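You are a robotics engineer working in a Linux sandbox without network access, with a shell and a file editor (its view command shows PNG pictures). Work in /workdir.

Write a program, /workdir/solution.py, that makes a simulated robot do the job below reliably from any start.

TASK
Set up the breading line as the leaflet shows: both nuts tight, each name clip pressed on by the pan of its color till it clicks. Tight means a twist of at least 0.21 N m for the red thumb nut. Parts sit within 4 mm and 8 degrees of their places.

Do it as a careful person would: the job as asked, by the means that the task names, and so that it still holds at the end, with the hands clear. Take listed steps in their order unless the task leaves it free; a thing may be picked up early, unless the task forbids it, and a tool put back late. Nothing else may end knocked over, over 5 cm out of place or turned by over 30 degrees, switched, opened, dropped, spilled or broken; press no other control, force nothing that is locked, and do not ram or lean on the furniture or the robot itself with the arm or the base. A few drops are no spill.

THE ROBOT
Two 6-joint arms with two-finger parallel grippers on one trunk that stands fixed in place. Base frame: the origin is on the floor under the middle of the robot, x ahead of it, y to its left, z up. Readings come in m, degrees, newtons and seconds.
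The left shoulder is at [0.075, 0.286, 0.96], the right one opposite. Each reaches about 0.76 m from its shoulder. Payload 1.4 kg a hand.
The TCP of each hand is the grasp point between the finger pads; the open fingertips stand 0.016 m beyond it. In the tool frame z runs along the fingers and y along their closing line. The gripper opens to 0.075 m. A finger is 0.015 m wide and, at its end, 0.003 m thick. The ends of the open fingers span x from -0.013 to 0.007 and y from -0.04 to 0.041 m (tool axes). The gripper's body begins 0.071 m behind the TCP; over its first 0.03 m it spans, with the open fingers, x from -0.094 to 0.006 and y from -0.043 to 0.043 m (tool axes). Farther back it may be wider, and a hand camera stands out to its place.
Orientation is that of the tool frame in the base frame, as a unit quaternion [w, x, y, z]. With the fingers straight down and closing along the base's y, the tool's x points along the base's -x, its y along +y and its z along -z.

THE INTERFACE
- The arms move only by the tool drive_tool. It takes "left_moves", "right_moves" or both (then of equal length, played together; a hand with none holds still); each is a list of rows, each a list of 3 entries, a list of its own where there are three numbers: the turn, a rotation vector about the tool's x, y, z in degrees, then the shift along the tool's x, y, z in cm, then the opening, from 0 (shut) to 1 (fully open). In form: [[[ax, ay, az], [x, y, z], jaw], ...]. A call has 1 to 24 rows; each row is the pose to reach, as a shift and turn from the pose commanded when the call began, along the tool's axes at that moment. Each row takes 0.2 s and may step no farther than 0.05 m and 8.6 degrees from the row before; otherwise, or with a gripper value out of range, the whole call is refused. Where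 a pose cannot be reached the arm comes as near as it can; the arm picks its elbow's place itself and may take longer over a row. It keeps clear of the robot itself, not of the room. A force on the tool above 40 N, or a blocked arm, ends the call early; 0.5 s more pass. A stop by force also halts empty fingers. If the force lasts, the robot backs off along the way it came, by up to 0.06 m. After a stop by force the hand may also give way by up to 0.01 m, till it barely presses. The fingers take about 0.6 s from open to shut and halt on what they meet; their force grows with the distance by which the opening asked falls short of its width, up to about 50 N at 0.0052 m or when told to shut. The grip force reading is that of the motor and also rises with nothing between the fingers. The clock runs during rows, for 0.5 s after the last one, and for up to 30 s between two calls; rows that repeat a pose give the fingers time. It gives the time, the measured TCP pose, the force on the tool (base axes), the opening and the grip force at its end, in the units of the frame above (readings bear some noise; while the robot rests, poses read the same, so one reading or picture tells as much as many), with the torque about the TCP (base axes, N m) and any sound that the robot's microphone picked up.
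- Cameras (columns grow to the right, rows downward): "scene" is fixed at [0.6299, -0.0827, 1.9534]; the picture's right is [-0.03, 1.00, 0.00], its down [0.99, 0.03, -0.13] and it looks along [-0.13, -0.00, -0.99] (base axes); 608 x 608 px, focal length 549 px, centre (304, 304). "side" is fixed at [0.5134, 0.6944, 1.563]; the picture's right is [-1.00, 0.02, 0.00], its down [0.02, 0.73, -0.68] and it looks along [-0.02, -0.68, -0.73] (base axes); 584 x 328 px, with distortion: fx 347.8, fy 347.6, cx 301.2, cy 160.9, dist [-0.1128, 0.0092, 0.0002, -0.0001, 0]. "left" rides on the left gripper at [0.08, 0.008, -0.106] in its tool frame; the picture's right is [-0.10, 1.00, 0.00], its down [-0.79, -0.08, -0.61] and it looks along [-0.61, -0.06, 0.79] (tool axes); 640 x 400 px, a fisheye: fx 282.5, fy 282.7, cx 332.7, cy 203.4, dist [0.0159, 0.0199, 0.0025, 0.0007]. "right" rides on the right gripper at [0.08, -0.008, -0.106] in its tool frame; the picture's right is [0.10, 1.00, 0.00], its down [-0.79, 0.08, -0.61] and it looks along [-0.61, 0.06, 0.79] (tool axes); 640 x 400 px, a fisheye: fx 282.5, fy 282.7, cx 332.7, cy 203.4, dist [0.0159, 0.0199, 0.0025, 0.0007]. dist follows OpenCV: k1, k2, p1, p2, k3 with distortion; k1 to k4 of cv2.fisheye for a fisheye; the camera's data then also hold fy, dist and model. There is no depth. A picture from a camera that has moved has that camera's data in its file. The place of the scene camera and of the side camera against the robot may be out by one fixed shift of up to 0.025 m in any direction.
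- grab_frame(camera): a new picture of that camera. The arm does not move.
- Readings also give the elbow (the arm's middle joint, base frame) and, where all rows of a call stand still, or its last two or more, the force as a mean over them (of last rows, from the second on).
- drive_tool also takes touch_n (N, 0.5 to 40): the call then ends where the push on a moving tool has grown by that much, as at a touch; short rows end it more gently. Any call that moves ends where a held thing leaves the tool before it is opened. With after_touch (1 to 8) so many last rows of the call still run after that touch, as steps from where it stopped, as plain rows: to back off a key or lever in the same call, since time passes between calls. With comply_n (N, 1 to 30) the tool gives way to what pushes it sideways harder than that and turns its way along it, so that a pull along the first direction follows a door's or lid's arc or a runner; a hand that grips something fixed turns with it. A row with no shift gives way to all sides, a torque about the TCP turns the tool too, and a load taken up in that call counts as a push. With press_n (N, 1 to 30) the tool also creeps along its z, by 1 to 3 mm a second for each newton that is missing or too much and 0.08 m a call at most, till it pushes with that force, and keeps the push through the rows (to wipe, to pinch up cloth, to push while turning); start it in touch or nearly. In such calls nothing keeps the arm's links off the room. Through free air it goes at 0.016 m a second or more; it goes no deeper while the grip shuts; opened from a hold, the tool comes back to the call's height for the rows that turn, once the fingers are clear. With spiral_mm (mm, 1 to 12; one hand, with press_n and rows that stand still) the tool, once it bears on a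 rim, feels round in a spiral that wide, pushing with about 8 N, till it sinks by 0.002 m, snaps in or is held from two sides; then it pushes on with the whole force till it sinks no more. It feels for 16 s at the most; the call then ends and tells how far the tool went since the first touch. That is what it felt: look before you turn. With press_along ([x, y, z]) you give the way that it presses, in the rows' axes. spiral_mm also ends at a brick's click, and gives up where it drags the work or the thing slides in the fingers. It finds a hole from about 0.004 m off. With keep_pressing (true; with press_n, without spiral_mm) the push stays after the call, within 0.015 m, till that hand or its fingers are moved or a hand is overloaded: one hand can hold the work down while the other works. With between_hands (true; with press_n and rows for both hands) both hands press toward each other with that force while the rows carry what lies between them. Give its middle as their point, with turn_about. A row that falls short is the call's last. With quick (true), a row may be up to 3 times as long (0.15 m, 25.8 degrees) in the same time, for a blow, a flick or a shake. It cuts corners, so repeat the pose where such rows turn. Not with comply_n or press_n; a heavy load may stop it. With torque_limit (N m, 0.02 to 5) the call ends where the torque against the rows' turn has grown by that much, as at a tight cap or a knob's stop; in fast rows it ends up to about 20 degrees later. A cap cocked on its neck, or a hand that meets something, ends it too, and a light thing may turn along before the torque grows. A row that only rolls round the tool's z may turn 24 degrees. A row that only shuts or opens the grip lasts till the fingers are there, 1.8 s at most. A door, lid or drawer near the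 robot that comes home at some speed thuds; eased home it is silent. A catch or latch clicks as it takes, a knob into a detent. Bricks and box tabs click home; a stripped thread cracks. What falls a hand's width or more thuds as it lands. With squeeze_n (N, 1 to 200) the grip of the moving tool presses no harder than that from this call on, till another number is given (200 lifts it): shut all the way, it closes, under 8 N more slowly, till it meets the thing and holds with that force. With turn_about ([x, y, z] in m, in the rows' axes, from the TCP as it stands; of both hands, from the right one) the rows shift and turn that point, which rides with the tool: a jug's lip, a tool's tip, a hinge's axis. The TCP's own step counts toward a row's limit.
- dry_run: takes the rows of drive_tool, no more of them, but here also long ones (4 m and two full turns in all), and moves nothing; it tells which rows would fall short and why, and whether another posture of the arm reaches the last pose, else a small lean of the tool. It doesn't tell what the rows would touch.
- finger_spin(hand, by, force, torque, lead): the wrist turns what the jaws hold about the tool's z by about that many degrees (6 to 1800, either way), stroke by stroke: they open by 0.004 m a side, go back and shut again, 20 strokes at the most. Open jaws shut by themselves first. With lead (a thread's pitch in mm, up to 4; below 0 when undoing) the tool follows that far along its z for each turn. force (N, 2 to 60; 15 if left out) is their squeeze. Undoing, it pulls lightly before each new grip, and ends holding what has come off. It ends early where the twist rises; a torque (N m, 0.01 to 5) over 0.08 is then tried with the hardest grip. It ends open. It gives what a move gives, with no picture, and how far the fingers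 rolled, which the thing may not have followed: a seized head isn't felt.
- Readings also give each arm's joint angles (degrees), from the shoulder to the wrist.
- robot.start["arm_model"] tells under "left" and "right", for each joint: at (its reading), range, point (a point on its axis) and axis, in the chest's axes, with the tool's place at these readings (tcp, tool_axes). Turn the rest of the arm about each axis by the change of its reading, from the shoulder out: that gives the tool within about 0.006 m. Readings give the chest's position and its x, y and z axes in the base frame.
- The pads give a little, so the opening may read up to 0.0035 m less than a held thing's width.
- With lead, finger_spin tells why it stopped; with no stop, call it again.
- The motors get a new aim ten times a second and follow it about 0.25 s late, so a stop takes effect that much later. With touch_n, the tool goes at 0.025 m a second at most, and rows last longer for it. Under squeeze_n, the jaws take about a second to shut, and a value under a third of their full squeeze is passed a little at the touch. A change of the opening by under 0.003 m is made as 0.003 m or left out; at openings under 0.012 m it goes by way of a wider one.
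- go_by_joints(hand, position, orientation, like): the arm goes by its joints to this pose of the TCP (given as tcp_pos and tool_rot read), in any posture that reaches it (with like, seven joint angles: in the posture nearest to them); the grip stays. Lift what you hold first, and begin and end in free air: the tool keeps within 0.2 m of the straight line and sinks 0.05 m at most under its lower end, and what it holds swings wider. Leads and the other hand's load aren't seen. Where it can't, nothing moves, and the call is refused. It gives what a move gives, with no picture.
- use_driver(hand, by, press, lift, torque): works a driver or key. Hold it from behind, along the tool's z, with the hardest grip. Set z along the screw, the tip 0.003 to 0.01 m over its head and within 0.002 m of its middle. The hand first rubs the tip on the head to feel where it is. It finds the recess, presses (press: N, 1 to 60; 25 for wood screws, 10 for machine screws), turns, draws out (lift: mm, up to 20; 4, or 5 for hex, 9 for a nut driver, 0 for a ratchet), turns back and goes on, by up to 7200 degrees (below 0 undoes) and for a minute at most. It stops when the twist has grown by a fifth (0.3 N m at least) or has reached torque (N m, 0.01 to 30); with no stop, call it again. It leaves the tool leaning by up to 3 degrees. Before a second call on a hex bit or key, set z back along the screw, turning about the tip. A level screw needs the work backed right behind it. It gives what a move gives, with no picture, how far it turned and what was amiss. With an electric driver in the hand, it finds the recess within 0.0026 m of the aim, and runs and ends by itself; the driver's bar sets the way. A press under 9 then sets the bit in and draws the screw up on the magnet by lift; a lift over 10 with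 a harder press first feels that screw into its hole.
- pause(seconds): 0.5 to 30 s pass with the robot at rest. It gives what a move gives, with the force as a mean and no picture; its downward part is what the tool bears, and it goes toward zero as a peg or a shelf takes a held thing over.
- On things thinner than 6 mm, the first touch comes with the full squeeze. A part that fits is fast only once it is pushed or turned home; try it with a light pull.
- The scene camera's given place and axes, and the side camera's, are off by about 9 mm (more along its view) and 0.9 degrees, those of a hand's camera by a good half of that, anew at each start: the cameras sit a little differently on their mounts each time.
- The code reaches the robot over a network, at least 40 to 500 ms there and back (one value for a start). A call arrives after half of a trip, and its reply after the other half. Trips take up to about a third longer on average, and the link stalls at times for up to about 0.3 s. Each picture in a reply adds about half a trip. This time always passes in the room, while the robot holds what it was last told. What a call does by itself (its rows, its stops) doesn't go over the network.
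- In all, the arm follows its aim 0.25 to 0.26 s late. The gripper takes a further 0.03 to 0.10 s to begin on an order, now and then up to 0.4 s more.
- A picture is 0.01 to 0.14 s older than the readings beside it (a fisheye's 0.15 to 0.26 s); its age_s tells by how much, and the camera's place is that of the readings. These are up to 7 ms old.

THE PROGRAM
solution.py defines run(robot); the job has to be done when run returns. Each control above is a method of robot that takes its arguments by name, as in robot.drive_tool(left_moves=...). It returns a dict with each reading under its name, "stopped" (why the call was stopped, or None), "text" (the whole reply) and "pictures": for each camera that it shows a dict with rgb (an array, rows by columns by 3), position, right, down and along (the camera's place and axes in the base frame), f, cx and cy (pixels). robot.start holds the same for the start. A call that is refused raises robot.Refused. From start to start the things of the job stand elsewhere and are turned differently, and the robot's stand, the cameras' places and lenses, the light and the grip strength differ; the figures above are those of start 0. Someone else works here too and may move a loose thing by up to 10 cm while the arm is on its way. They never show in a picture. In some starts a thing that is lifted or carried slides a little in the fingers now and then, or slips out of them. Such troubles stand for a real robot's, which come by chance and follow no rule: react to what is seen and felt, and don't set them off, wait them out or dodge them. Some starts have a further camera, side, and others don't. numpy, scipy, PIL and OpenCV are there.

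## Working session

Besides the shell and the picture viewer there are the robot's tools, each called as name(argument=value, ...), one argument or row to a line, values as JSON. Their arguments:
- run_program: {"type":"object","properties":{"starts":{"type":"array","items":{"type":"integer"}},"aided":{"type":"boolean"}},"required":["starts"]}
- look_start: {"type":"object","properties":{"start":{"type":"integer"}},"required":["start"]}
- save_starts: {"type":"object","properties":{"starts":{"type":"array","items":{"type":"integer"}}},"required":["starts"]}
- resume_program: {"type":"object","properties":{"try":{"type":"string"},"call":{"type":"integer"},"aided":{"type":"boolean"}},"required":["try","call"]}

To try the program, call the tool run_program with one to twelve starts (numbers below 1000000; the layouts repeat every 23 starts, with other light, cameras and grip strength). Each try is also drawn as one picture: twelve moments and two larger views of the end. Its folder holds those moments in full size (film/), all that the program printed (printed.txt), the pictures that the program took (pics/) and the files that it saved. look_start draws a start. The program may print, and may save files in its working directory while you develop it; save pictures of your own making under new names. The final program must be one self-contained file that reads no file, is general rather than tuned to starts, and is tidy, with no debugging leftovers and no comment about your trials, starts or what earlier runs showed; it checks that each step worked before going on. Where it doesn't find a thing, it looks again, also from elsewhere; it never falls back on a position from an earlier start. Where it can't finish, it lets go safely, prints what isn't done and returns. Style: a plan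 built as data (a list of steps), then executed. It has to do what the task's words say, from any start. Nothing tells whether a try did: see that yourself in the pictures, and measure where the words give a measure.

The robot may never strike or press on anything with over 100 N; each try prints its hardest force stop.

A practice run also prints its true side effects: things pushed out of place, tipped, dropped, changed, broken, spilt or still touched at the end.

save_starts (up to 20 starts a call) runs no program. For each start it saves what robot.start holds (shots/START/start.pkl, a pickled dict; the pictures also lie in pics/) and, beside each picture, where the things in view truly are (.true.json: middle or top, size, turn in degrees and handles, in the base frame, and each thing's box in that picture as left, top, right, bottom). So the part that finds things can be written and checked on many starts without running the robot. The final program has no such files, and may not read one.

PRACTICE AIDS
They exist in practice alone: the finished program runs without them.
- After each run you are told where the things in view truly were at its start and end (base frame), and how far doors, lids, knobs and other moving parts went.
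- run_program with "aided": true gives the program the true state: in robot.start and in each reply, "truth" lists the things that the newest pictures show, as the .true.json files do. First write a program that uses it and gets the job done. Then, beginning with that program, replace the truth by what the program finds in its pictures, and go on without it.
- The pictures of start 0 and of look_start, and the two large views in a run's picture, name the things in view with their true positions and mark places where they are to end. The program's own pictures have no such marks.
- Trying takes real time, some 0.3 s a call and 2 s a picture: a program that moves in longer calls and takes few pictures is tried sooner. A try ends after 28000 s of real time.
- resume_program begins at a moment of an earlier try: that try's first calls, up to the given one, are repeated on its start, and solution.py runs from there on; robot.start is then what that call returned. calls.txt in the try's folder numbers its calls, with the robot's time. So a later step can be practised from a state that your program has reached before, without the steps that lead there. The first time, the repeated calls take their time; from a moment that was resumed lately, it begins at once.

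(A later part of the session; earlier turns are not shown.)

```bash
cd /workdir && cat src/m_plan.py src/f_arm.py
```

```text
# ---------------------------------------------------------------- the plan

class Seat:
    """Where one of some alike parts belongs, in mm from the frame's foot.
    entry: how far over its place the part meets its seat. releases: how far over it the part may be let go.
    snug: whether it has little play there. leans: by how many degrees it may be tipped as it goes on.
    thread: how far over its place it comes to rest before it is screwed down."""

    def __init__(self, names, place, entry, releases, snug=False, leans=(0,), room=RELEASE_ROOM, thread=0):
        self.names, self.pose, self.entry, self.thread = names, pose(np.multiply(place, MM)), entry * MM, thread * MM
        self.kind, self.snug, self.room = next(kind for name, kind, _ in PARTS if name in names), snug, room
        self.tolerance = spread(0.9 if snug else 1.5, 1.5 if snug else 2.5, 2, 0.6 if self.kind is GUARD else 1.5)
        ways = [(raised(self.pose, height * MM) @ pose(rotation=rot_x(lean)), (lean / 7) ** 2 + (height - releases[0]) / 5)
                for height in releases for lean in leans]
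        self.goals, self.prices = map(np.array, zip(*ways))
        self.steepness = (np.maximum(self.kind.pitches - 28 - max(leans) / 2.5, 0) / 6) ** 2


def wake(world):
    """Has each arm learn where its camera and its hand truly are, and finds the parts."""
    for arm in world.arms:
        side = SIDE[arm.hand]
        arm.resync()
        arm.swing(arm.joints_for(hand_pose((0.45, 0.32 * side, 1.12), -5 * side, 72))[0])
        arm.mount, _ = arm.find_mount()
        arm.swing(PARKED)
    world.survey()
    for arm in world.arms:
        side = SIDE[arm.hand]
        for x, y, z, heading, pitch in ((0.38, 0.3, 0.99, 0, 0), (0.42, 0.1, 0.96, -80, 10)):
            arm.swing(arm.joints_for(hand_pose((x, y * side, z), heading * side, pitch))[0])
            world.look(arm, world.frame)
        arm.swing(PARKED)
    return True


def look_down_on(world, point, height, target):
    """Takes the handier camera to a height over a point, and looks for a part."""
    views = np.array([hand_pose(point + (ahead, 0, height), heading, pitch) for pitch in (0, 10, 20, 35)
                      for ahead in (-0.05, -0.08, -0.02, -0.12) for heading in (0, -20, 20)])
    costs = np.array([reach_cost(arm, views) for arm in world.arms]) + np.arange(len(views)) / 4
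    way = best_way(world, costs[..., None])
    park(world, [arm for arm in world.arms if arm is not way.arm])
    way.arm.jaw = FULL_OPENING
    travel(world, way.arm, views[way.grasp])
    return world.look(way.arm, target)


def check_guard(world):
    """Looks at the guard from close above to tell which way it faces."""
    guard = world.parts["guard"]
    fit = look_down_on(world, guard.pose[:3, 3], 0.17, guard)
    world.look_closer(fit, guard, GUARD.turned_round(guard.pose))
    guard.confirm(in_view=True)
    return True


def put_back(world, arm):
    """Stands the part in hand where it came from, or else near there."""
    part = arm.load
    spots, _, costs = free_spots(world, part, None)
    costs += np.minimum(reach_cost(arm, spots[:, None] @ part.kind.turns @ inverse(part.in_hand)).min(1), 100)
    best = costs.argsort()[:30]
    set_down(world, arm, np.vstack([[part.taken_from], spots[best]]), np.r_[0, costs[best]])


def recover(world):
    """Puts down what is held, takes the hands away and finds everything anew."""
    for arm in world.arms:
        if arm.load and arm.opening > 0.001:
            try:
                put_back(world, arm)
            except Trouble as trouble:
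                print(trouble)
        arm.bias, arm.band = DROOP, FRICTION
        if part := arm.load:
            arm.load = part.holder = part.carrier = None
            part.pose = flat_pose(*part.pose[:2, 3], yaw_of(part.pose))
        if np.abs(arm.joints - PARKED).max() > 10:
            arm.relax()
            arm.grip(max(arm.jaw, arm.opening + 0.008))
            rise(world, arm, 0.02)
    park(world, world.arms)
    world.survey_again()


def move(world, part, way, seat=None):
    """Takes a part to its seat, or to the way's spot. A grasp that has gone wrong is less liked from then on."""
    part.taken_from = part.pose
    try:
        pick(world, part, way)
        if way.spot is None:
            insert(world, way.arm, seat)
        else:
            set_down(world, way.arm, way.spot[None], np.zeros(1))
            part.moves += 1
    except Trouble:
        part.mishaps[way.arm.hand] += part.kind.kinship(way.grasp)
        raise


def bring_frame(world):
    """Takes one step toward having the frame within easy reach. Tells whether it is there."""
    fixed = []
    while tow := choose_tow(world, fixed):
        if not tow.blockers:
            tow_frame(world, tow)
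            return False
        for part in tow.blockers:
            seats = [seat_costs(world, seat, tow.frames[-1]) for seat in SEATS if part.name in seat.names]
            way = way_by_spot(world, part, pick_costs(world, part), np.min(seats, 0), tow)
            if not np.isfinite(way.cost):
                fixed.append(part)
                break
            move(world, part, way)
        else:
            return False
    return True


def sits(world, part):
    miss = misfit(world, part, part.seat)
    miss[2] -= 0 if part.tight else np.clip(miss[2], 0, part.seat.thread)
    return not part.missing and length(miss[:2]) < 0.004 and abs(miss[2]) < 0.004 and length(miss[3:]) < 6 * DEG


def fit_parts(world, seats):
    """Takes one step toward having a part on each of the seats. Tells whether they all have one."""
    empty = [seat for seat in seats if not any(part.seat is seat for part in world.parts.values())]
    options = [(way_to_seat(world, world.parts[name], seat), world.parts[name], seat)
               for seat in empty for name in seat.names if not world.parts[name].seat]
    if not options:
        return True
    way, part, seat = min(options, key=lambda option: option[0].cost + hindrance(world, option[2], empty))
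    if not np.isfinite(way.cost):
        raise Trouble(f"the {part.name} cannot be reached")
    move(world, part, way, seat)
    if part.seat and not sits(world, part):
        part.seat = None
        raise Trouble(f"the {part.name} does not sit right")
    return False


def tighten_nuts(world):
    """Takes one step toward having both nuts tight. Tells whether they are."""
    slack = [part for part in world.seated() if part.kind is NUT and not part.tight]
    if slack:
        screw_down(world, slack[0])
    return not slack


def inspect(world):
    """Looks over the line from above, and takes the hands away. A part that has left its seat is fitted anew."""
    doubtful = world.seated()
    for x in (-0.09, 0.13, 0.02):
        if doubtful:
            look_down_on(world, apply(world.frame.pose, (x, 0, 0)), 0.17, world.frame)
            doubtful = [part for part in doubtful if part.seen < IN_VIEW or not sits(world, part)]
    for part in doubtful:
        part.seat = part.seat if part.seen < IN_VIEW else None
    park(world, world.arms)
    return fit_parts(world, SEATS)


NUTS, BRIDGES = ("nut 1", "nut 2"), ("bridge 1", "bridge 2")
PLAN = [
    ("find the parts", wake),
    ("see which way the splash guard faces", check_guard),
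    ("bring the frame within reach", bring_frame),
    ("set the splash guard on its studs", fit_parts,
     [Seat(["guard"], (0, STUD_Y, DECK), 18, [8], True, range(-24, 25, 4), 0.018)]),
    ("set the thumb nuts on the studs", fit_parts,
     [Seat(NUTS, (x, STUD_Y, 64), 12, [6], True, thread=7) for x in (-STUD_X, STUD_X)]),
    ("tighten the thumb nuts", tighten_nuts),
    ("hang the pans in the frame", fit_parts,
     [Seat([name], (x, 0, 10), 48, [12, 18, 24]) for name, x in zip(("white pan", "yellow pan", "orange pan"), WINDOWS)]),
    ("lay the grids in their pans", fit_parts,
     [Seat([name], (x, 0, 14), 46, [1, 8, 15, 22]) for name, x in zip(("sifting grid", "draining grid"), WINDOWS)]),
    ("set the drip bridges over the joints", fit_parts,
     [Seat(BRIDGES, (x, 0, 49.5), 10.5, [1]) for x in (-52.5, 52.5)]),
    ("press the name clips on", fit_parts,
     [Seat([name], (x, RIB_Y, DECK), 5.5, [1], True)
      for name, x in zip(("starch clip", "egg clip", "crumbs clip"), WINDOWS)]),
    ("stand the fork cup in its hole", fit_parts, [Seat(["cup"], (*CUP_HOLE, FLOOR), 53, [2, 12, 22])]),
    ("check the whole line", inspect),
]
SEATS = tuple(seat for _, _, *lists in PLAN for seats in lists for seat in seats)


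def carry_out(world, title, step, *arguments):
    """Repeats a step till it reports its end, and recovers from troubles on the way."""
    troubles = 0
    for _ in range(40):
        try:
            if troubles and world.troubled:
                recover(world)
            world.troubled = False
            if troubles > 5:
                break
            if step(world, *arguments):
                return True
        except (Trouble, world.robot.Refused) as trouble:
            print(f"Trouble in '{title}': {trouble}")
            troubles, world.troubled = troubles + 1, True
    return False


def run(robot):
    world = World(robot)
    for done, step in enumerate(PLAN):
        if not carry_out(world, *step):
            print("Not done:", "; ".join(title for title, *_ in PLAN[done:]))
            return
    print("The breading line is set up.")
# ---------------------------------------------------------------- one arm

FRICTION = np.array([0.5, 1.35, 0.8, 0.65, 0.55, 0.8])
STIFFNESS = np.array([80, 80, 80, 10, 10, 10]) * DEG
LAG_ROWS = np.array([0, 0, 0, 0.65, 0.65, 0.65])
DROOP, MOST_BIAS = np.array([0, -0.3, -0.15, 0, 0, 0]), np.array([1, 2, 2, 3, 2.5, 2])
BLOCKING_FORCE = 12
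# What is unknown of an arm: six joint offsets, its foot's shift, and how shoulder and elbow sag.
ARM_DOUBT = np.array([2, 1.5, 1.5, 2, 2, 3.5, 0.015, 0.015, 0.003, 0.7, 0.7])
JOINT_PLAY = np.array([0.15, 0.15, 0.15, 0.3, 0.3, 0.4])
USABLE = JOINT_RANGE + [[3, -3], [3, -3], [17, -3], [2, -2], [3, -3], [2, -2]]
SCATTER = np.array([0.12, 0.25, 0.25, 0.25, 0.15, 0.15])
LOOSE, SNUG = spread(7, 7, 4, 4), spread(1, 2, 1.5, 1.2)
# The most that a row may shift the tool, turn it, and turn a joint.
BRISK, STEADY, GENTLE = (0.03, 5.5, 5.5), (0.01, 3.5, 3.5), (0.004, 2, 2)
PARKED = np.array([-75, 0, 85, 80, 90, 0.0])


class Trouble(Exception):
    """A step did not go as meant."""


def sag(joints, errors):
    upper = np.sin(joints[..., 1:2] * DEG)
    fore = np.sin((joints[..., 1:2] + joints[..., 2:3] - 14) * DEG)
    return errors[9] * (upper + fore) / 2 * np.eye(6)[1] + errors[10] * fore * np.eye(6)[2]


class Arm:
    """Knows where its tool truly is, and moves it in spite of soft, sticking joints."""

    def __init__(self, robot, hand):
        self.robot, self.hand = robot, hand
        self.heard = ""
        self.read(robot.start)
        self.stated_mount = inverse(forward(hand, self.joints)) @ View(robot.start["pictures"][hand]).stated
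        self.mount = self.stated_mount
        self.errors, self.error_cov = np.zeros(len(ARM_DOUBT)), np.diag(ARM_DOUBT ** 2)
        self.residual = np.zeros(6)
        self.bias, self.band = DROOP, FRICTION
        self.command, self.jaw = self.joints, FULL_OPENING
        self.load, self.empty_bias = None, DROOP

    def read(self, reply):
        w, x, y, z = reply[self.hand + "_tool_rot"]
        tool = pose(reply[self.hand + "_tcp_pos"], Rotation.from_quat([x, y, z, w]).as_matrix())
        self.joints = self.sharpened(np.delete(reply[self.hand + "_joint angles"], 2), tool)
        self.opening = reply[self.hand + "_opening"]
        self.reply = reply
        self.heard += str(reply.get("heard", ""))

    def sharpened(self, joints, tool):
        """Rounded joint readings, made finer by the tool's pose that was read with them."""
        weights = 1 / spread(0.06, 0.06, 0.05, 0.05)
        slopes = tool_jacobian(self.hand, joints) * weights[:, None]
        miss = weights * gap(tool, forward(self.hand, joints))
        return joints + np.linalg.solve(slopes.T @ slopes + np.eye(6) / 0.05 ** 2, slopes.T @ miss)

    # Between readings and true poses.

    def modelled(self, joints, errors):
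        tool = forward(self.hand, joints + errors[:6] + sag(joints, errors))
        return pose(tool[:3, 3] + errors[6:9], tool[:3, :3])

    def tool_at(self, joints):
        return nudge(self.modelled(joints, self.errors), self.residual)

    @property
    def tool(self):
        return self.tool_at(self.joints)

    def joints_for(self, tools):
        """The readings that put the tool truly at these poses, and the arm's length to spare."""
        tools = np.array(tools)
        tools[..., :3, 3] -= self.residual[:3] + self.errors[6:9]
        tools[..., :3, :3] = turn(-self.residual[3:]) @ tools[..., :3, :3]
        joints, spare = backward(self.hand, tools)
        joints = joints - self.errors[:6]
        return joints - sag(joints - sag(joints, self.errors), self.errors), spare

    def picture(self):
        """A new picture of the hand's camera, with the joint readings that go with it."""
        view = View(self.robot.grab_frame(camera=self.hand)["pictures"][self.hand])
        self.joints = self.sharpened(self.joints, view.stated @ inverse(self.stated_mount))
        return view

    def camera_belief(self):
        """The camera's likely pose, its covariance, and how the arm's errors move it."""
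        camera = self.modelled(self.joints, self.errors) @ self.mount
        slopes = np.array([gap(self.modelled(self.joints, self.errors + 1e-4 * step) @ self.mount, camera)
                           for step in np.eye(len(self.errors))]).T / 1e-4
        play = slopes[:, :6] * JOINT_PLAY
        cov = slopes @ self.error_cov @ slopes.T + play @ play.T + np.diag(spread(0.7, 0.7, 0.1, 0.1) ** 2)
        return camera, cov, slopes

    def learn_camera(self, found, found_cov):
        """Takes in where a picture showed the camera to be."""
        camera, cov, slopes = self.camera_belief()
        gain = self.error_cov @ slopes.T @ np.linalg.inv(cov)
        self.errors = self.errors + gain @ gap(found, camera)
        self.error_cov = self.error_cov - gain @ (cov - found_cov) @ gain.T + np.diag((ARM_DOUBT / 60) ** 2)
        self.residual = gap(found @ inverse(self.mount), self.modelled(self.joints, self.errors))

    def find_mount(self):
        """Finds the camera's true place on the hand from the fingers' outline. Gives how well it fits."""
        view, along = self.picture(), self.stated_mount[:3, 2]
        cov = np.diag(spread(3.5, 3.5, 0.4, 0.4) ** 2)
        cov[:3, :3] += np.outer(along, along) * (9 * MM) ** 2
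        fingers = Body("fingers", finger_edges(self.opening), np.eye(4), np.zeros(6))
        fit = Fit(view, self.stated_mount, cov, [fingers]).solve(search=True)
        return fit.camera, fingers.agreement

    # Moving.

    def send(self, commands, hold=0, **options):
        """Plays joint commands as rows, in as many calls as it takes."""
        rows, before = [], self.command
        for command in np.clip(commands, *(JOINT_RANGE + (0.7, -0.7)).T):
            step = gap(forward(self.hand, command), forward(self.hand, before))
            count = int(max(length(step[:3]) / 0.04, length(step[3:]) / DEG / 7)) + 1
            rows += list(np.linspace(before, command, count + 1)[1:])
            before = command
        rows += [before] * hold
        for first in range(0, len(rows), 24):
            batch, origin = rows[first:first + 24], inverse(forward(self.hand, self.command))
            steps = [origin @ forward(self.hand, row) for row in batch]
            moves = [[(turn_vector(step[:3, :3]) / DEG).tolist(), (step[:3, 3] * 100).tolist(),
                      float(np.clip(self.jaw / FULL_OPENING, 0, 1))] for step in steps]
            self.read(self.robot.drive_tool(**{self.hand + "_moves": moves}, **options))
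            self.command = batch[-1]
            if reason := self.reply["stopped"] or ("out of reach" in self.reply["text"] and "out of reach"):
                self.resync()
                raise Trouble(f"the {self.hand} arm was stopped: {reason}")

    def resync(self):
        """Sets the arm's command to where the arm is."""
        tool, self.command = forward(self.hand, self.joints), self.joints
        x, y, z, w = Rotation.from_matrix(tool[:3, :3]).as_quat().tolist()
        self.read(self.robot.go_by_joints(hand=self.hand, position=tool[:3, 3].tolist(), orientation=[w, x, y, z]))

    def paced(self, path, pace):
        """Readings for each row along a path from here, eased in and out."""
        path = np.vstack([self.joints, np.clip(path, *USABLE.T)])
        path = np.vstack([np.linspace(a, b, int(np.abs(b - a).max() / 10) + 2)[:-1] for a, b in zip(path, path[1:])]
                         + [path[-1]])
        steps = np.array([tool_jacobian(self.hand, a) @ (b - a) for a, b in zip(path, path[1:])])
        sizes = np.c_[length(steps[:, :3]), length(steps[:, 3:]) / DEG, np.abs(np.diff(path, axis=0)).max(1)]
        along = np.r_[0, np.cumsum((sizes / pace).max(1) + 1e-9)]
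        rows = np.arange(int(along[-1]) + 3)
        done = np.cumsum(np.minimum(np.minimum(rows, rows[::-1]) + 1, 3))
        return np.array([np.interp(done / done[-1] * along[-1], along, column) for column in path.T]).T

    def commands_for(self, rows):
        """Commands for rows of readings, each joint leading by as much as friction and lag hold it back."""
        rest, heading, rests, headings = self.joints, np.zeros(6), [], []
        for joints in rows:
            moving = np.abs(joints - rest) > 0.05
            heading, rest = np.where(moving, np.sign(joints - rest), heading), np.where(moving, joints, rest)
            rests.append(rest)
            headings.append(heading)
        rests = np.vstack([self.joints, rests, rest])
        headings = np.vstack([headings, heading, heading])
        speeds = np.gradient(rests, axis=0)
        return rests + self.bias + headings * self.band + speeds * LAG_ROWS, rests, heading

    def follow(self, path, pace=GENTLE, push=0):
        """Moves along a path, and learns from where the joints come to rest."""
        commands, (start, *_, rest), heading = self.commands_for(self.paced(path, pace))
        self.send([*commands, commands[-1], rest + self.bias] + self.effort(-push * EZ, rest))
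        stuck = np.abs(self.joints - start) < np.minimum(0.08, 0.4 * np.abs(rest - start))
        short = np.abs(heading) * (rest - self.joints) + 0.2 * FRICTION * heading * stuck
        self.bias = np.clip(self.bias + 0.45 * short, -MOST_BIAS, MOST_BIAS)
        self.band = np.clip(self.band + 0.25 * heading * short, 0.3 * FRICTION, 1.7 * FRICTION)

    def bear(self, path, force=(0, 0, 0), pace=GENTLE, **options):
        """Moves in touch with something, and leaves the joints bearing on it with a force."""
        commands, rests, _ = self.commands_for(self.paced(path, pace))
        self.send(commands + [self.effort(force, joints) for joints in rests], hold=1, **options)

    def effort(self, force, joints):
        """How far the commands must lead for the tool to bear with a force."""
        return force @ tool_jacobian(self.hand, joints)[:3] / DEG / STIFFNESS

    def lean(self, joints, force, rows):
        """Lets a force build up against what holds the tool at these readings."""
        self.send(np.linspace(self.command, joints + self.bias + self.effort(force, joints), rows + 1)[1:], hold=1)

    def relax(self, rows=3):
        self.lean(self.joints, 0 * EZ, rows)

    def straight(self, start, end):
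        """The readings along a straight line between two true poses."""
        way = gap(end, start)
        count = int(max(length(way[:3]) / 0.01, length(way[3:]) / DEG / 5)) + 1
        return np.clip(self.joints_for([nudge(start, way * k / count) for k in range(count + 1)])[0], *USABLE.T)

    def swing(self, joints):
        self.follow([joints], BRISK)

    def line(self, tool, pace=GENTLE):
        self.follow(self.straight(self.tool, tool)[1:], pace)

    def settle(self, tool, tolerance=SNUG, tries=8):
        """Moves to a true pose and corrects, with the joints best fit for it, till it is within tolerance."""
        if length(gap(tool, self.tool) / LOOSE) > 1:
            self.line(tool)
        for _ in range(tries):
            miss = gap(tool, self.tool) / tolerance
            if length(miss) < 1:
                break
            slopes, choices = tool_jacobian(self.hand, self.joints) / tolerance[:, None], []
            for used in list(itertools.product((0, 1), repeat=6))[1:]:
                step = np.linalg.solve((slopes * used).T @ (slopes * used) + 0.01 * np.eye(6), (slopes * used).T @ miss)
                choices.append((length(miss - slopes @ step) ** 2 + 0.5 * np.sum((slopes * used * SCATTER) ** 2), step))
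            step = min(choices, key=lambda choice: choice[0])[1]
            self.follow([self.joints + step])
            if self.reply[self.hand + "_ft_force"][2] > BLOCKING_FORCE:
                raise Trouble(f"something is in the way of the {self.hand} hand")

    def grip(self, opening, **options):
        self.jaw = opening
        self.send([self.command], hold=1, **options)

    def slide(self, middle, offset, push):
        """Bears down lightly and slides toward a place beside the one that the middle readings give."""
        aim = nudge(forward(self.hand, middle), np.r_[offset, 0, 0, 0])
        aim[2, 3] = forward(self.hand, self.joints)[2, 3] - 0.5 * MM
        self.follow([backward(self.hand, aim)[0]], push=push)
```

```bash
cd /workdir && cat src/k_choose.py src/j_terrain.py
```

```text
# ---------------------------------------------------------------- choosing arms, grasps and places

FINGER_ROOM, RELEASE_ROOM = 0.012, 0.007
HANDLING_COST, TOWING_COST, MISHAP_COST = 4, 2, 3
# Where a part can stand on the frame's deck for a while: x, y, yaw and a cost.
DECK_SPOTS = {GUARD: [(x, y * step, yaw, abs(y)) for x, step in ((-143, 35), (-52.5, 60), (52.5, 60), (175, 60))
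                      for y in (-1, 0, 1) for yaw in (-90, 90)],
              NUT: [(x, -94, 0, 2) for x in (-52.5, 52.5)]}
STROKE_HEADINGS, STROKE_PITCHES = np.arange(-270, 270, 6), (0, 15, 28, 35, 41, 46, 50)
STROKE_HEIGHT, STROKE_OPENING, LONGEST_STROKE = 0.0125, 0.037, 90
STROKES = np.array([[hand_pose(EZ * STROKE_HEIGHT, heading, pitch) for heading in STROKE_HEADINGS]
                    for pitch in STROKE_PITCHES])
FRICTION_RADIUS = 0.19
# The robot's own body ends at this x and z; balls about the hand keep clear of it.
BODY_EDGE = np.array([0.166, 0.851])
HAND_BALLS = np.array([[-0.044, 0, -0.055, 0.065], [-0.044, 0, -0.122, 0.052], [0.08, 0, -0.106, 0.015]])

Way = collections.namedtuple("Way", "cost arm grasp twist spot")
Tow = collections.namedtuple("Tow", "arm grasp shift frames blockers")


def reach_cost(arm, tools):
    """How awkward it is for the arm to come down to each of the poses; infinite where it cannot."""
    balls = placed(tools, HAND_BALLS[:, :3])[..., ::2]
    apart = (length(np.maximum(balls - BODY_EDGE, 0)) - HAND_BALLS[:, 3]).min(-1)
    cost = np.where(apart > 0.018, np.exp(3 - apart / 0.01), np.inf)
    for height in (0, 0.04):
        joints, spare = arm.joints_for(tools + np.outer((0, 0, height, 0), (0, 0, 0, 1)))
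        room = np.minimum(joints - JOINT_RANGE[:, 0], JOINT_RANGE[:, 1] - joints).min(-1)
        room = np.minimum(room, joints[..., 1] + 30)
        cost = cost + np.where((spare > 0.004) & (room > 5), np.exp(1 - spare / 0.012) + np.exp(1 - room / 8), np.inf)
    return cost


def clearance_cost(terrain, tools, openings):
    """How tight it is around the gripper and its camera's view at each of the poses; infinite where it would touch."""
    openings = np.broadcast_to(np.minimum(openings, FULL_OPENING) / MM, tools.shape[:-2]).round().ravel()
    flat, cost = tools.reshape(-1, 4, 4), np.full(len(openings), np.inf)
    for opening, first in itertools.product(set(openings), range(0, len(flat), 1000)):
        clear = first + np.flatnonzero(openings[first:first + 1000] == opening)
        for extra, price in enumerate((3, 1.2, 0.4, 0)):
            clear = clear[terrain.headroom(flat[clear], hand_cloud(opening), extra) > 0.5 * MM]
            cost[clear] = price
    return (cost + 3 * (terrain.headroom(flat, SIGHT_LINE) < 0)).reshape(tools.shape[:-2])


def tool_costs(arms, terrain, tools, openings, wanted=True):
    """For each arm, the cost of having its hand at each of the poses."""
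    costs = np.where(wanted, [reach_cost(arm, tools) for arm in arms], np.inf)
    usable = np.isfinite(costs).any(0)
    costs[:, usable] += clearance_cost(terrain, tools[usable], np.broadcast_to(openings, usable.shape)[usable])
    return costs


def finger_room(twist):
    return FINGER_ROOM + np.abs(twist) * 0.6 * MM


def terrain_later(world, part, frame):
    """The terrain by the time of a part's turn, with the frame at this pose and the seats before it taken."""
    earlier = itertools.takewhile(lambda seat: part.name not in seat.names, SEATS)
    things = [(seat.kind.shape, frame @ seat.pose) for seat in earlier] + [(FRAME.shape, frame)]
    return Terrain(things + [(other.shape, other.pose) for other in world.loose() if other is not part])


def pick_costs(world, part, terrain=None):
    """The cost of taking a part from where it is, by arm, grasp and twist."""
    kind, twists = part.kind, np.array(TWISTS)
    tools = part.pose @ kind.approaches
    turned = tools @ np.linalg.inv(kind.grasps)[:, None]
    free = world.floor_room(turned, part) > 0
    free &= (kind.period > 0) & (part.carrier is None)
    openings = kind.widths[:, None] + finger_room(twists)
    costs = tool_costs(world.arms, terrain or world.terrain(), tools, openings, free | (twists == 0))
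    mishaps = np.array([part.mishaps[arm.hand] for arm in world.arms])
    return costs + (kind.costs + MISHAP_COST * mishaps)[..., None] + np.abs(twists) / 6


def seat_costs(world, seat, frame, also=()):
    """The cost of letting a part go at a seat, by arm and grasp, were the frame at this pose and more seats taken."""
    kind, shift = seat.kind, frame @ inverse(world.frame.pose)
    terrain = Terrain([(other.shape, shift @ other.pose) for other in [world.frame] + world.seated()]
                      + [(other.kind.shape, frame @ other.pose) for other in also])
    costs = tool_costs(world.arms, terrain, frame @ seat.goals[:, None] @ kind.grasps, kind.widths + seat.room)
    return kind.any_turn((costs + seat.prices[:, None]).min(1)) + seat.steepness


def free_spots(world, part, tow):
    """Poses where a part could stand for a while: as they are now, as they are after a tow, and their costs."""
    places = np.vstack(GROUND[::6, ::6])
    spots = np.array([flat_pose(0, 0, yaw) for yaw in range(0, part.kind.period or 1, 30)])[:, None].repeat(len(places), 1)
    spots[..., :2, 3] = places
    room = world.floor_room(spots, part, tow.frames if tow else ())
    free = (room > 0.008) & (world.overhang(spots, part) < 0)
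    now = later = spots[free]
    costs = 2.5 * np.exp(-room[free] / 0.02)
    terrain, sole = world.terrain(part), (part.kind.footprint + 0.012 * EZ, np.full(len(part.kind.footprint), 4))
    towing_hand = apply(FRAME.grasps[tow.grasp] if tow else pose(EZ), hand_cloud(60)[0])
    for x, y, yaw, cost in DECK_SPOTS.get(part.kind, ()):
        at = flat_pose(x * MM, y * MM, yaw, DECK * MM)
        clear = part.shape.distance(apply(inverse(at), towing_hand)).min() > 0.02
        if clear and terrain.headroom(world.frame.pose @ at, sole) > 0:
            later = np.vstack([later, [(tow.frames[-1] if tow else world.frame.pose) @ at]])
            now, costs = np.vstack([now, [world.frame.pose @ at]]), np.r_[costs, cost]
    return now, later, costs + 2 * length(now[:, :2, 3] - part.pose[:2, 3]) + HANDLING_COST


def best_way(world, costs, spot=None):
    arm, grasp, twist = np.unravel_index(costs.argmin(), costs.shape)
    return Way(costs.min(), world.arms[arm], grasp, twist, spot)


def way_by_spot(world, part, picks, seats, tow=None):
    """The best way to a spot from which the part can go on to its seat, after the tow if there is one."""
    kind, openings = part.kind, part.kind.widths + FINGER_ROOM
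    now, later, costs = free_spots(world, part, tow)
    terrains = world.terrain(part), terrain_later(world, part, tow.frames[-1]) if tow else world.terrain(part)

    def totals(down, up):
        up = up + kind.costs
        onward = np.minimum((up + seats[:, None]).min((0, 2)), up.min((0, 2)) + 5 * HANDLING_COST)
        return kind.any_turn(down), onward + (kind.any_turn(down) + picks.min(-1)[:, None]).min((0, 2))

    best = Way(np.inf, None, 0, 0, None)
    if len(now):
        reaches = [np.array([reach_cost(arm, at[:, None] @ kind.grasps) for arm in world.arms]) for at in (now, later)]
        bounds = costs + totals(*reaches)[1]
        for batch in np.array_split(bounds.argsort(), len(now) // 30 + 1)[:12]:
            if bounds[batch[0]] >= best.cost:
                break
            down, total = totals(*[tool_costs(world.arms, terrain, at[batch, None] @ kind.grasps, openings)
                                   for terrain, at in zip(terrains, (now, later))])
            k = (total + costs[batch]).argmin()
            way = best_way(world, picks + down[:, k, :, None], now[batch[k]])._replace(cost=total[k] + costs[batch[k]])
            best = min(best, way, key=lambda way: way.cost)
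    return best


def way_to_seat(world, part, seat):
    """The best way for a part toward its seat: straight there, or to a spot where it is taken anew."""
    picks, seats = pick_costs(world, part), seat_costs(world, seat, world.frame.pose)
    ways = [best_way(world, picks + seats[..., None])]
    if np.isfinite(picks.min()) and ways[0].cost > picks.min() + seats.min() + HANDLING_COST + 2:
        ways.append(way_by_spot(world, part, picks + part.moves ** 2, seats))
    return min(ways, key=lambda way: way.cost)


def hindrance(world, seat, empty):
    """How much harder the other empty seats get to reach once this one is taken."""
    costs = [[min(seat_costs(world, other, world.frame.pose, also).min(), 30) for also in ([seat], [])]
             for other in empty if other is not seat]
    return sum(after - before for after, before in costs)


def stroke_costs(costs):
    """From the costs along STROKE_HEADINGS, those of strokes by their first heading and their span."""
    spans = np.arange(3, LONGEST_STROKE // 6 + 1)
    sums = np.cumsum(np.minimum(costs, 1e4), -1)
    first = np.arange(len(STROKE_HEADINGS) - spans[-1] - 1)
    means = (sums[..., first[:, None] + spans + 1] - sums[..., first[:, None]]) / (spans + 1)
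    steepness = (np.maximum(np.array(STROKE_PITCHES) - 32, 0) / 6) ** 2
    return means + 55 / spans + steepness[:, None, None], first + 1, spans


@functools.cache
def seat_tools():
    """For each seat, the hand's poses there in the frame's axes, with their costs among the parts before it."""
    frame, found = flat_pose(0.5, 0, 0), []
    things = [(FRAME.shape, frame)]
    for seat in SEATS:
        terrain, kind = Terrain(things), seat.kind
        tools = seat.goals[:, None] @ kind.grasps
        costs = clearance_cost(terrain, frame @ tools, kind.widths + seat.room) + seat.prices[:, None]
        costs += kind.costs + seat.steepness
        found.append((tools[costs < costs.min() + 16], costs[costs < costs.min() + 16]))
        if kind is NUT:
            tools = seat.pose @ STROKES
            found.append((tools, clearance_cost(terrain, frame @ tools, STROKE_OPENING)))
        things.append((kind.shape, frame @ seat.pose))
    return found


def working_costs(world, frames):
    """How awkward all the seats are to reach with the frame at each of these poses."""
    total = 0
    for tools, costs in seat_tools():
        clear = np.isfinite(costs)
        reach = np.full((len(world.arms), len(frames), *costs.shape), np.inf)
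        reach[:, :, clear] = [reach_cost(arm, frames[:, None] @ tools[clear]) + costs[clear] for arm in world.arms]
        if costs.ndim > 1:
            reach = stroke_costs(reach)[0]
        total = total + np.minimum(np.moveaxis(reach, 1, 0).reshape(len(frames), -1).min(1), 40)
    return total


def towed(frame, point, shift):
    """The frame's poses while a point of it is drawn along a straight way; it swings in behind that point."""
    frames, count = [], max(1, round(float(length(shift)) / 0.015))
    for _ in range(count):
        lever = frame[:3, :3] @ (point - (*FRAME.outline.mean(1), 0))
        swing = np.cross(lever, shift / count)[2] / (FRICTION_RADIUS ** 2 + length(lever[:2]) ** 2)
        frame = nudge(frame @ pose(point), np.r_[shift / count, 0, 0, swing]) @ pose(-point)
        frames.append(frame)
    return np.array(frames)


def tows_from(world, grips, point, longest, fixed):
    """The tows that the best of some grips at one point of the frame allow, each with its cost."""
    frame, loose = world.frame.pose, world.loose()
    own = np.flatnonzero(np.isfinite(grips).any(0))
    for reach, angle in itertools.product(np.arange(0.03, longest, 0.02), range(130, 231, 10)):
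        shift = rot_z(angle) @ EX * reach
        costs = grips[:, own] + [reach_cost(arm, pose(shift) @ frame @ FRAME.grasps[own]) for arm in world.arms]
        arm, grasp = np.unravel_index(costs.argmin(), costs.shape)
        frames = towed(frame, point, shift)
        overhang = world.overhang(frames[-1], world.frame)
        if costs.min() < 12 and overhang < 0.03:
            gaps = np.array([outside(FRAME, placed(np.linalg.inv(frames) @ part.pose, part.kind.footprint)[..., :2]).min()
                             for part in loose])
            blockers = [part for part, room in zip(loose, gaps) if room < 0.004 + 0.04 * reach]
            cost = TOWING_COST + 0.5 * costs.min() + 10 * reach + np.exp(-gaps.clip(0) / 0.012).sum()
            cost += max(overhang - 0.012, 0) / 0.01
            cost += sum(HANDLING_COST * (0.3 + part.moves + part.kind.face_height / 0.05) for part in blockers)
            cost += sum(1000 for part in blockers if part in fixed)
            yield cost, Tow(world.arms[arm], own[grasp], shift, frames, blockers)


def hemmed_in(world, frame):
    """The loose parts that would get much harder to take with the frame at this pose."""
    return [part for part in world.loose()
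            if outside(FRAME, apply(inverse(frame) @ part.pose, part.kind.footprint)[:, :2]).min() < 0.07
            and pick_costs(world, part, terrain_later(world, part, frame)).min() > pick_costs(world, part).min() + 6]


def choose_tow(world, fixed):
    """How best to draw the frame to where all its seats are in reach, if at all. Parts in fixed stay.
    A frame that can be held in few places is first drawn only a little nearer."""
    grips = tool_costs(world.arms, world.terrain(), world.frame.pose @ FRAME.grasps, FRAME.widths + FINGER_ROOM)
    grips = np.where(grips + FRAME.costs < 12, grips + FRAME.costs, np.inf)
    points = (FRAME.grasps @ inverse(PINCH))[:, :3, 3].round(4)
    usable = np.unique(points[np.isfinite(grips).any(0)], axis=0)
    options = [option for point in usable for option in
               tows_from(world, np.where((points == point).all(1), grips, np.inf), point, 0.26 if len(usable) > 6 else 0.1, fixed)]
    poses = [world.frame.pose] + [tow.frames[-1] for _, tow in options]
    keys = np.round([[at[0, 3] / 0.015, at[1, 3] / 0.04, yaw_of(at) / 6] for at in poses])
    _, first, same = np.unique(keys, axis=0, return_index=True, return_inverse=True)
    totals = 2 * working_costs(world, np.array(poses)[first])[same.ravel()] + ([0] + [cost for cost, _ in options])
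    if totals.argmin() == 0:
        return None
    tow = options[totals.argmin() - 1][1]
    tow.blockers.extend(part for part in hemmed_in(world, tow.frames[-1]) if part not in tow.blockers + fixed)
    tow.blockers.sort(key=lambda part: part.kind is GUARD)
    return tow


# ---------------------------------------------------------------- keeping the hand clear

MARGINS = (1, 2, 3, 5, 7, 10, 14, 20)
TERRAIN_ORIGIN, TERRAIN_SIZE = np.array([-0.1, -0.95]), (1200, 1900)


def cells_of(points):
    cells = ((points[..., :2] - TERRAIN_ORIGIN) / MM + 0.5).astype(np.int32)
    return cells.clip(0, np.subtract(TERRAIN_SIZE, 1))


def paint(image, points, value):
    """Fills the convex hull of points on a map with cells of 1 mm."""
    return cv2.fillConvexPoly(image, cv2.convexHull(cells_of(points)[:, ::-1].astype(np.int32)), value)


def placed(poses, points):
    """The points at each of the poses."""
    return points @ np.swapaxes(poses[..., :3, :3], -1, -2) + poses[..., None, :3, 3]


class Terrain:
    """The height of what stands on the table, grown sideways by each of the margins."""

    def __init__(self, things):
        tops = []
        for shape, at in things:
            solids = [list(itertools.product(*box)) for box in np.stack([shape.low, shape.high], -1)]
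            solids += [np.vstack([ring(x, y, z, radius) for z in ends]) for x, y, radius, *ends in shape.posts]
            tops += [apply(at, corners) for corners in solids]
        heights = np.full(TERRAIN_SIZE, TABLE, np.float32)
        for corners in sorted(tops, key=lambda corners: corners[:, 2].max()):
            paint(heights, corners, float(corners[:, 2].max()))
        self.layers = []
        for step in np.diff((0, *MARGINS)):
            heights = cv2.dilate(heights, cv2.getStructuringElement(cv2.MORPH_ELLIPSE, (2 * step + 1,) * 2))
            self.layers.append(heights)
        self.layers = np.array(self.layers)

    def headroom(self, poses, cloud, extra=0):
        """For each pose, how high a cloud stays over the terrain, with its margins so many levels wider."""
        points, levels = placed(poses, cloud[0]), cloud[1]
        cells = cells_of(points)
        ground = self.layers[np.minimum(levels + extra, len(MARGINS) - 1), cells[..., 0], cells[..., 1]]
        return (points[..., 2] - ground - levels * MM).min(-1)


SIGHT_LINE = np.linspace((0.018, 0, -0.017), (0.068, 0, -0.089), 25), np.zeros(25, int)


@functools.cache
def hand_cloud(opening_mm):
    """Points on the gripper and its camera, with the level of margin that each needs."""
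    pieces = [*gripper_pieces(opening_mm * MM), *(np.array(list(itertools.product(*box))) * MM for box in CAMERA)]
    points = np.vstack([fill(corners, count) for corners, count in zip(pieces, (6, 4, 4, 3) * 2 + (7, 4, 3, 4))])
    points = points[np.unique((points / 0.003).round(), axis=0, return_index=True)[1]]
    return points, np.digitize(-points[:, 2], np.array([0, 15, 35, 55]) * MM)
```

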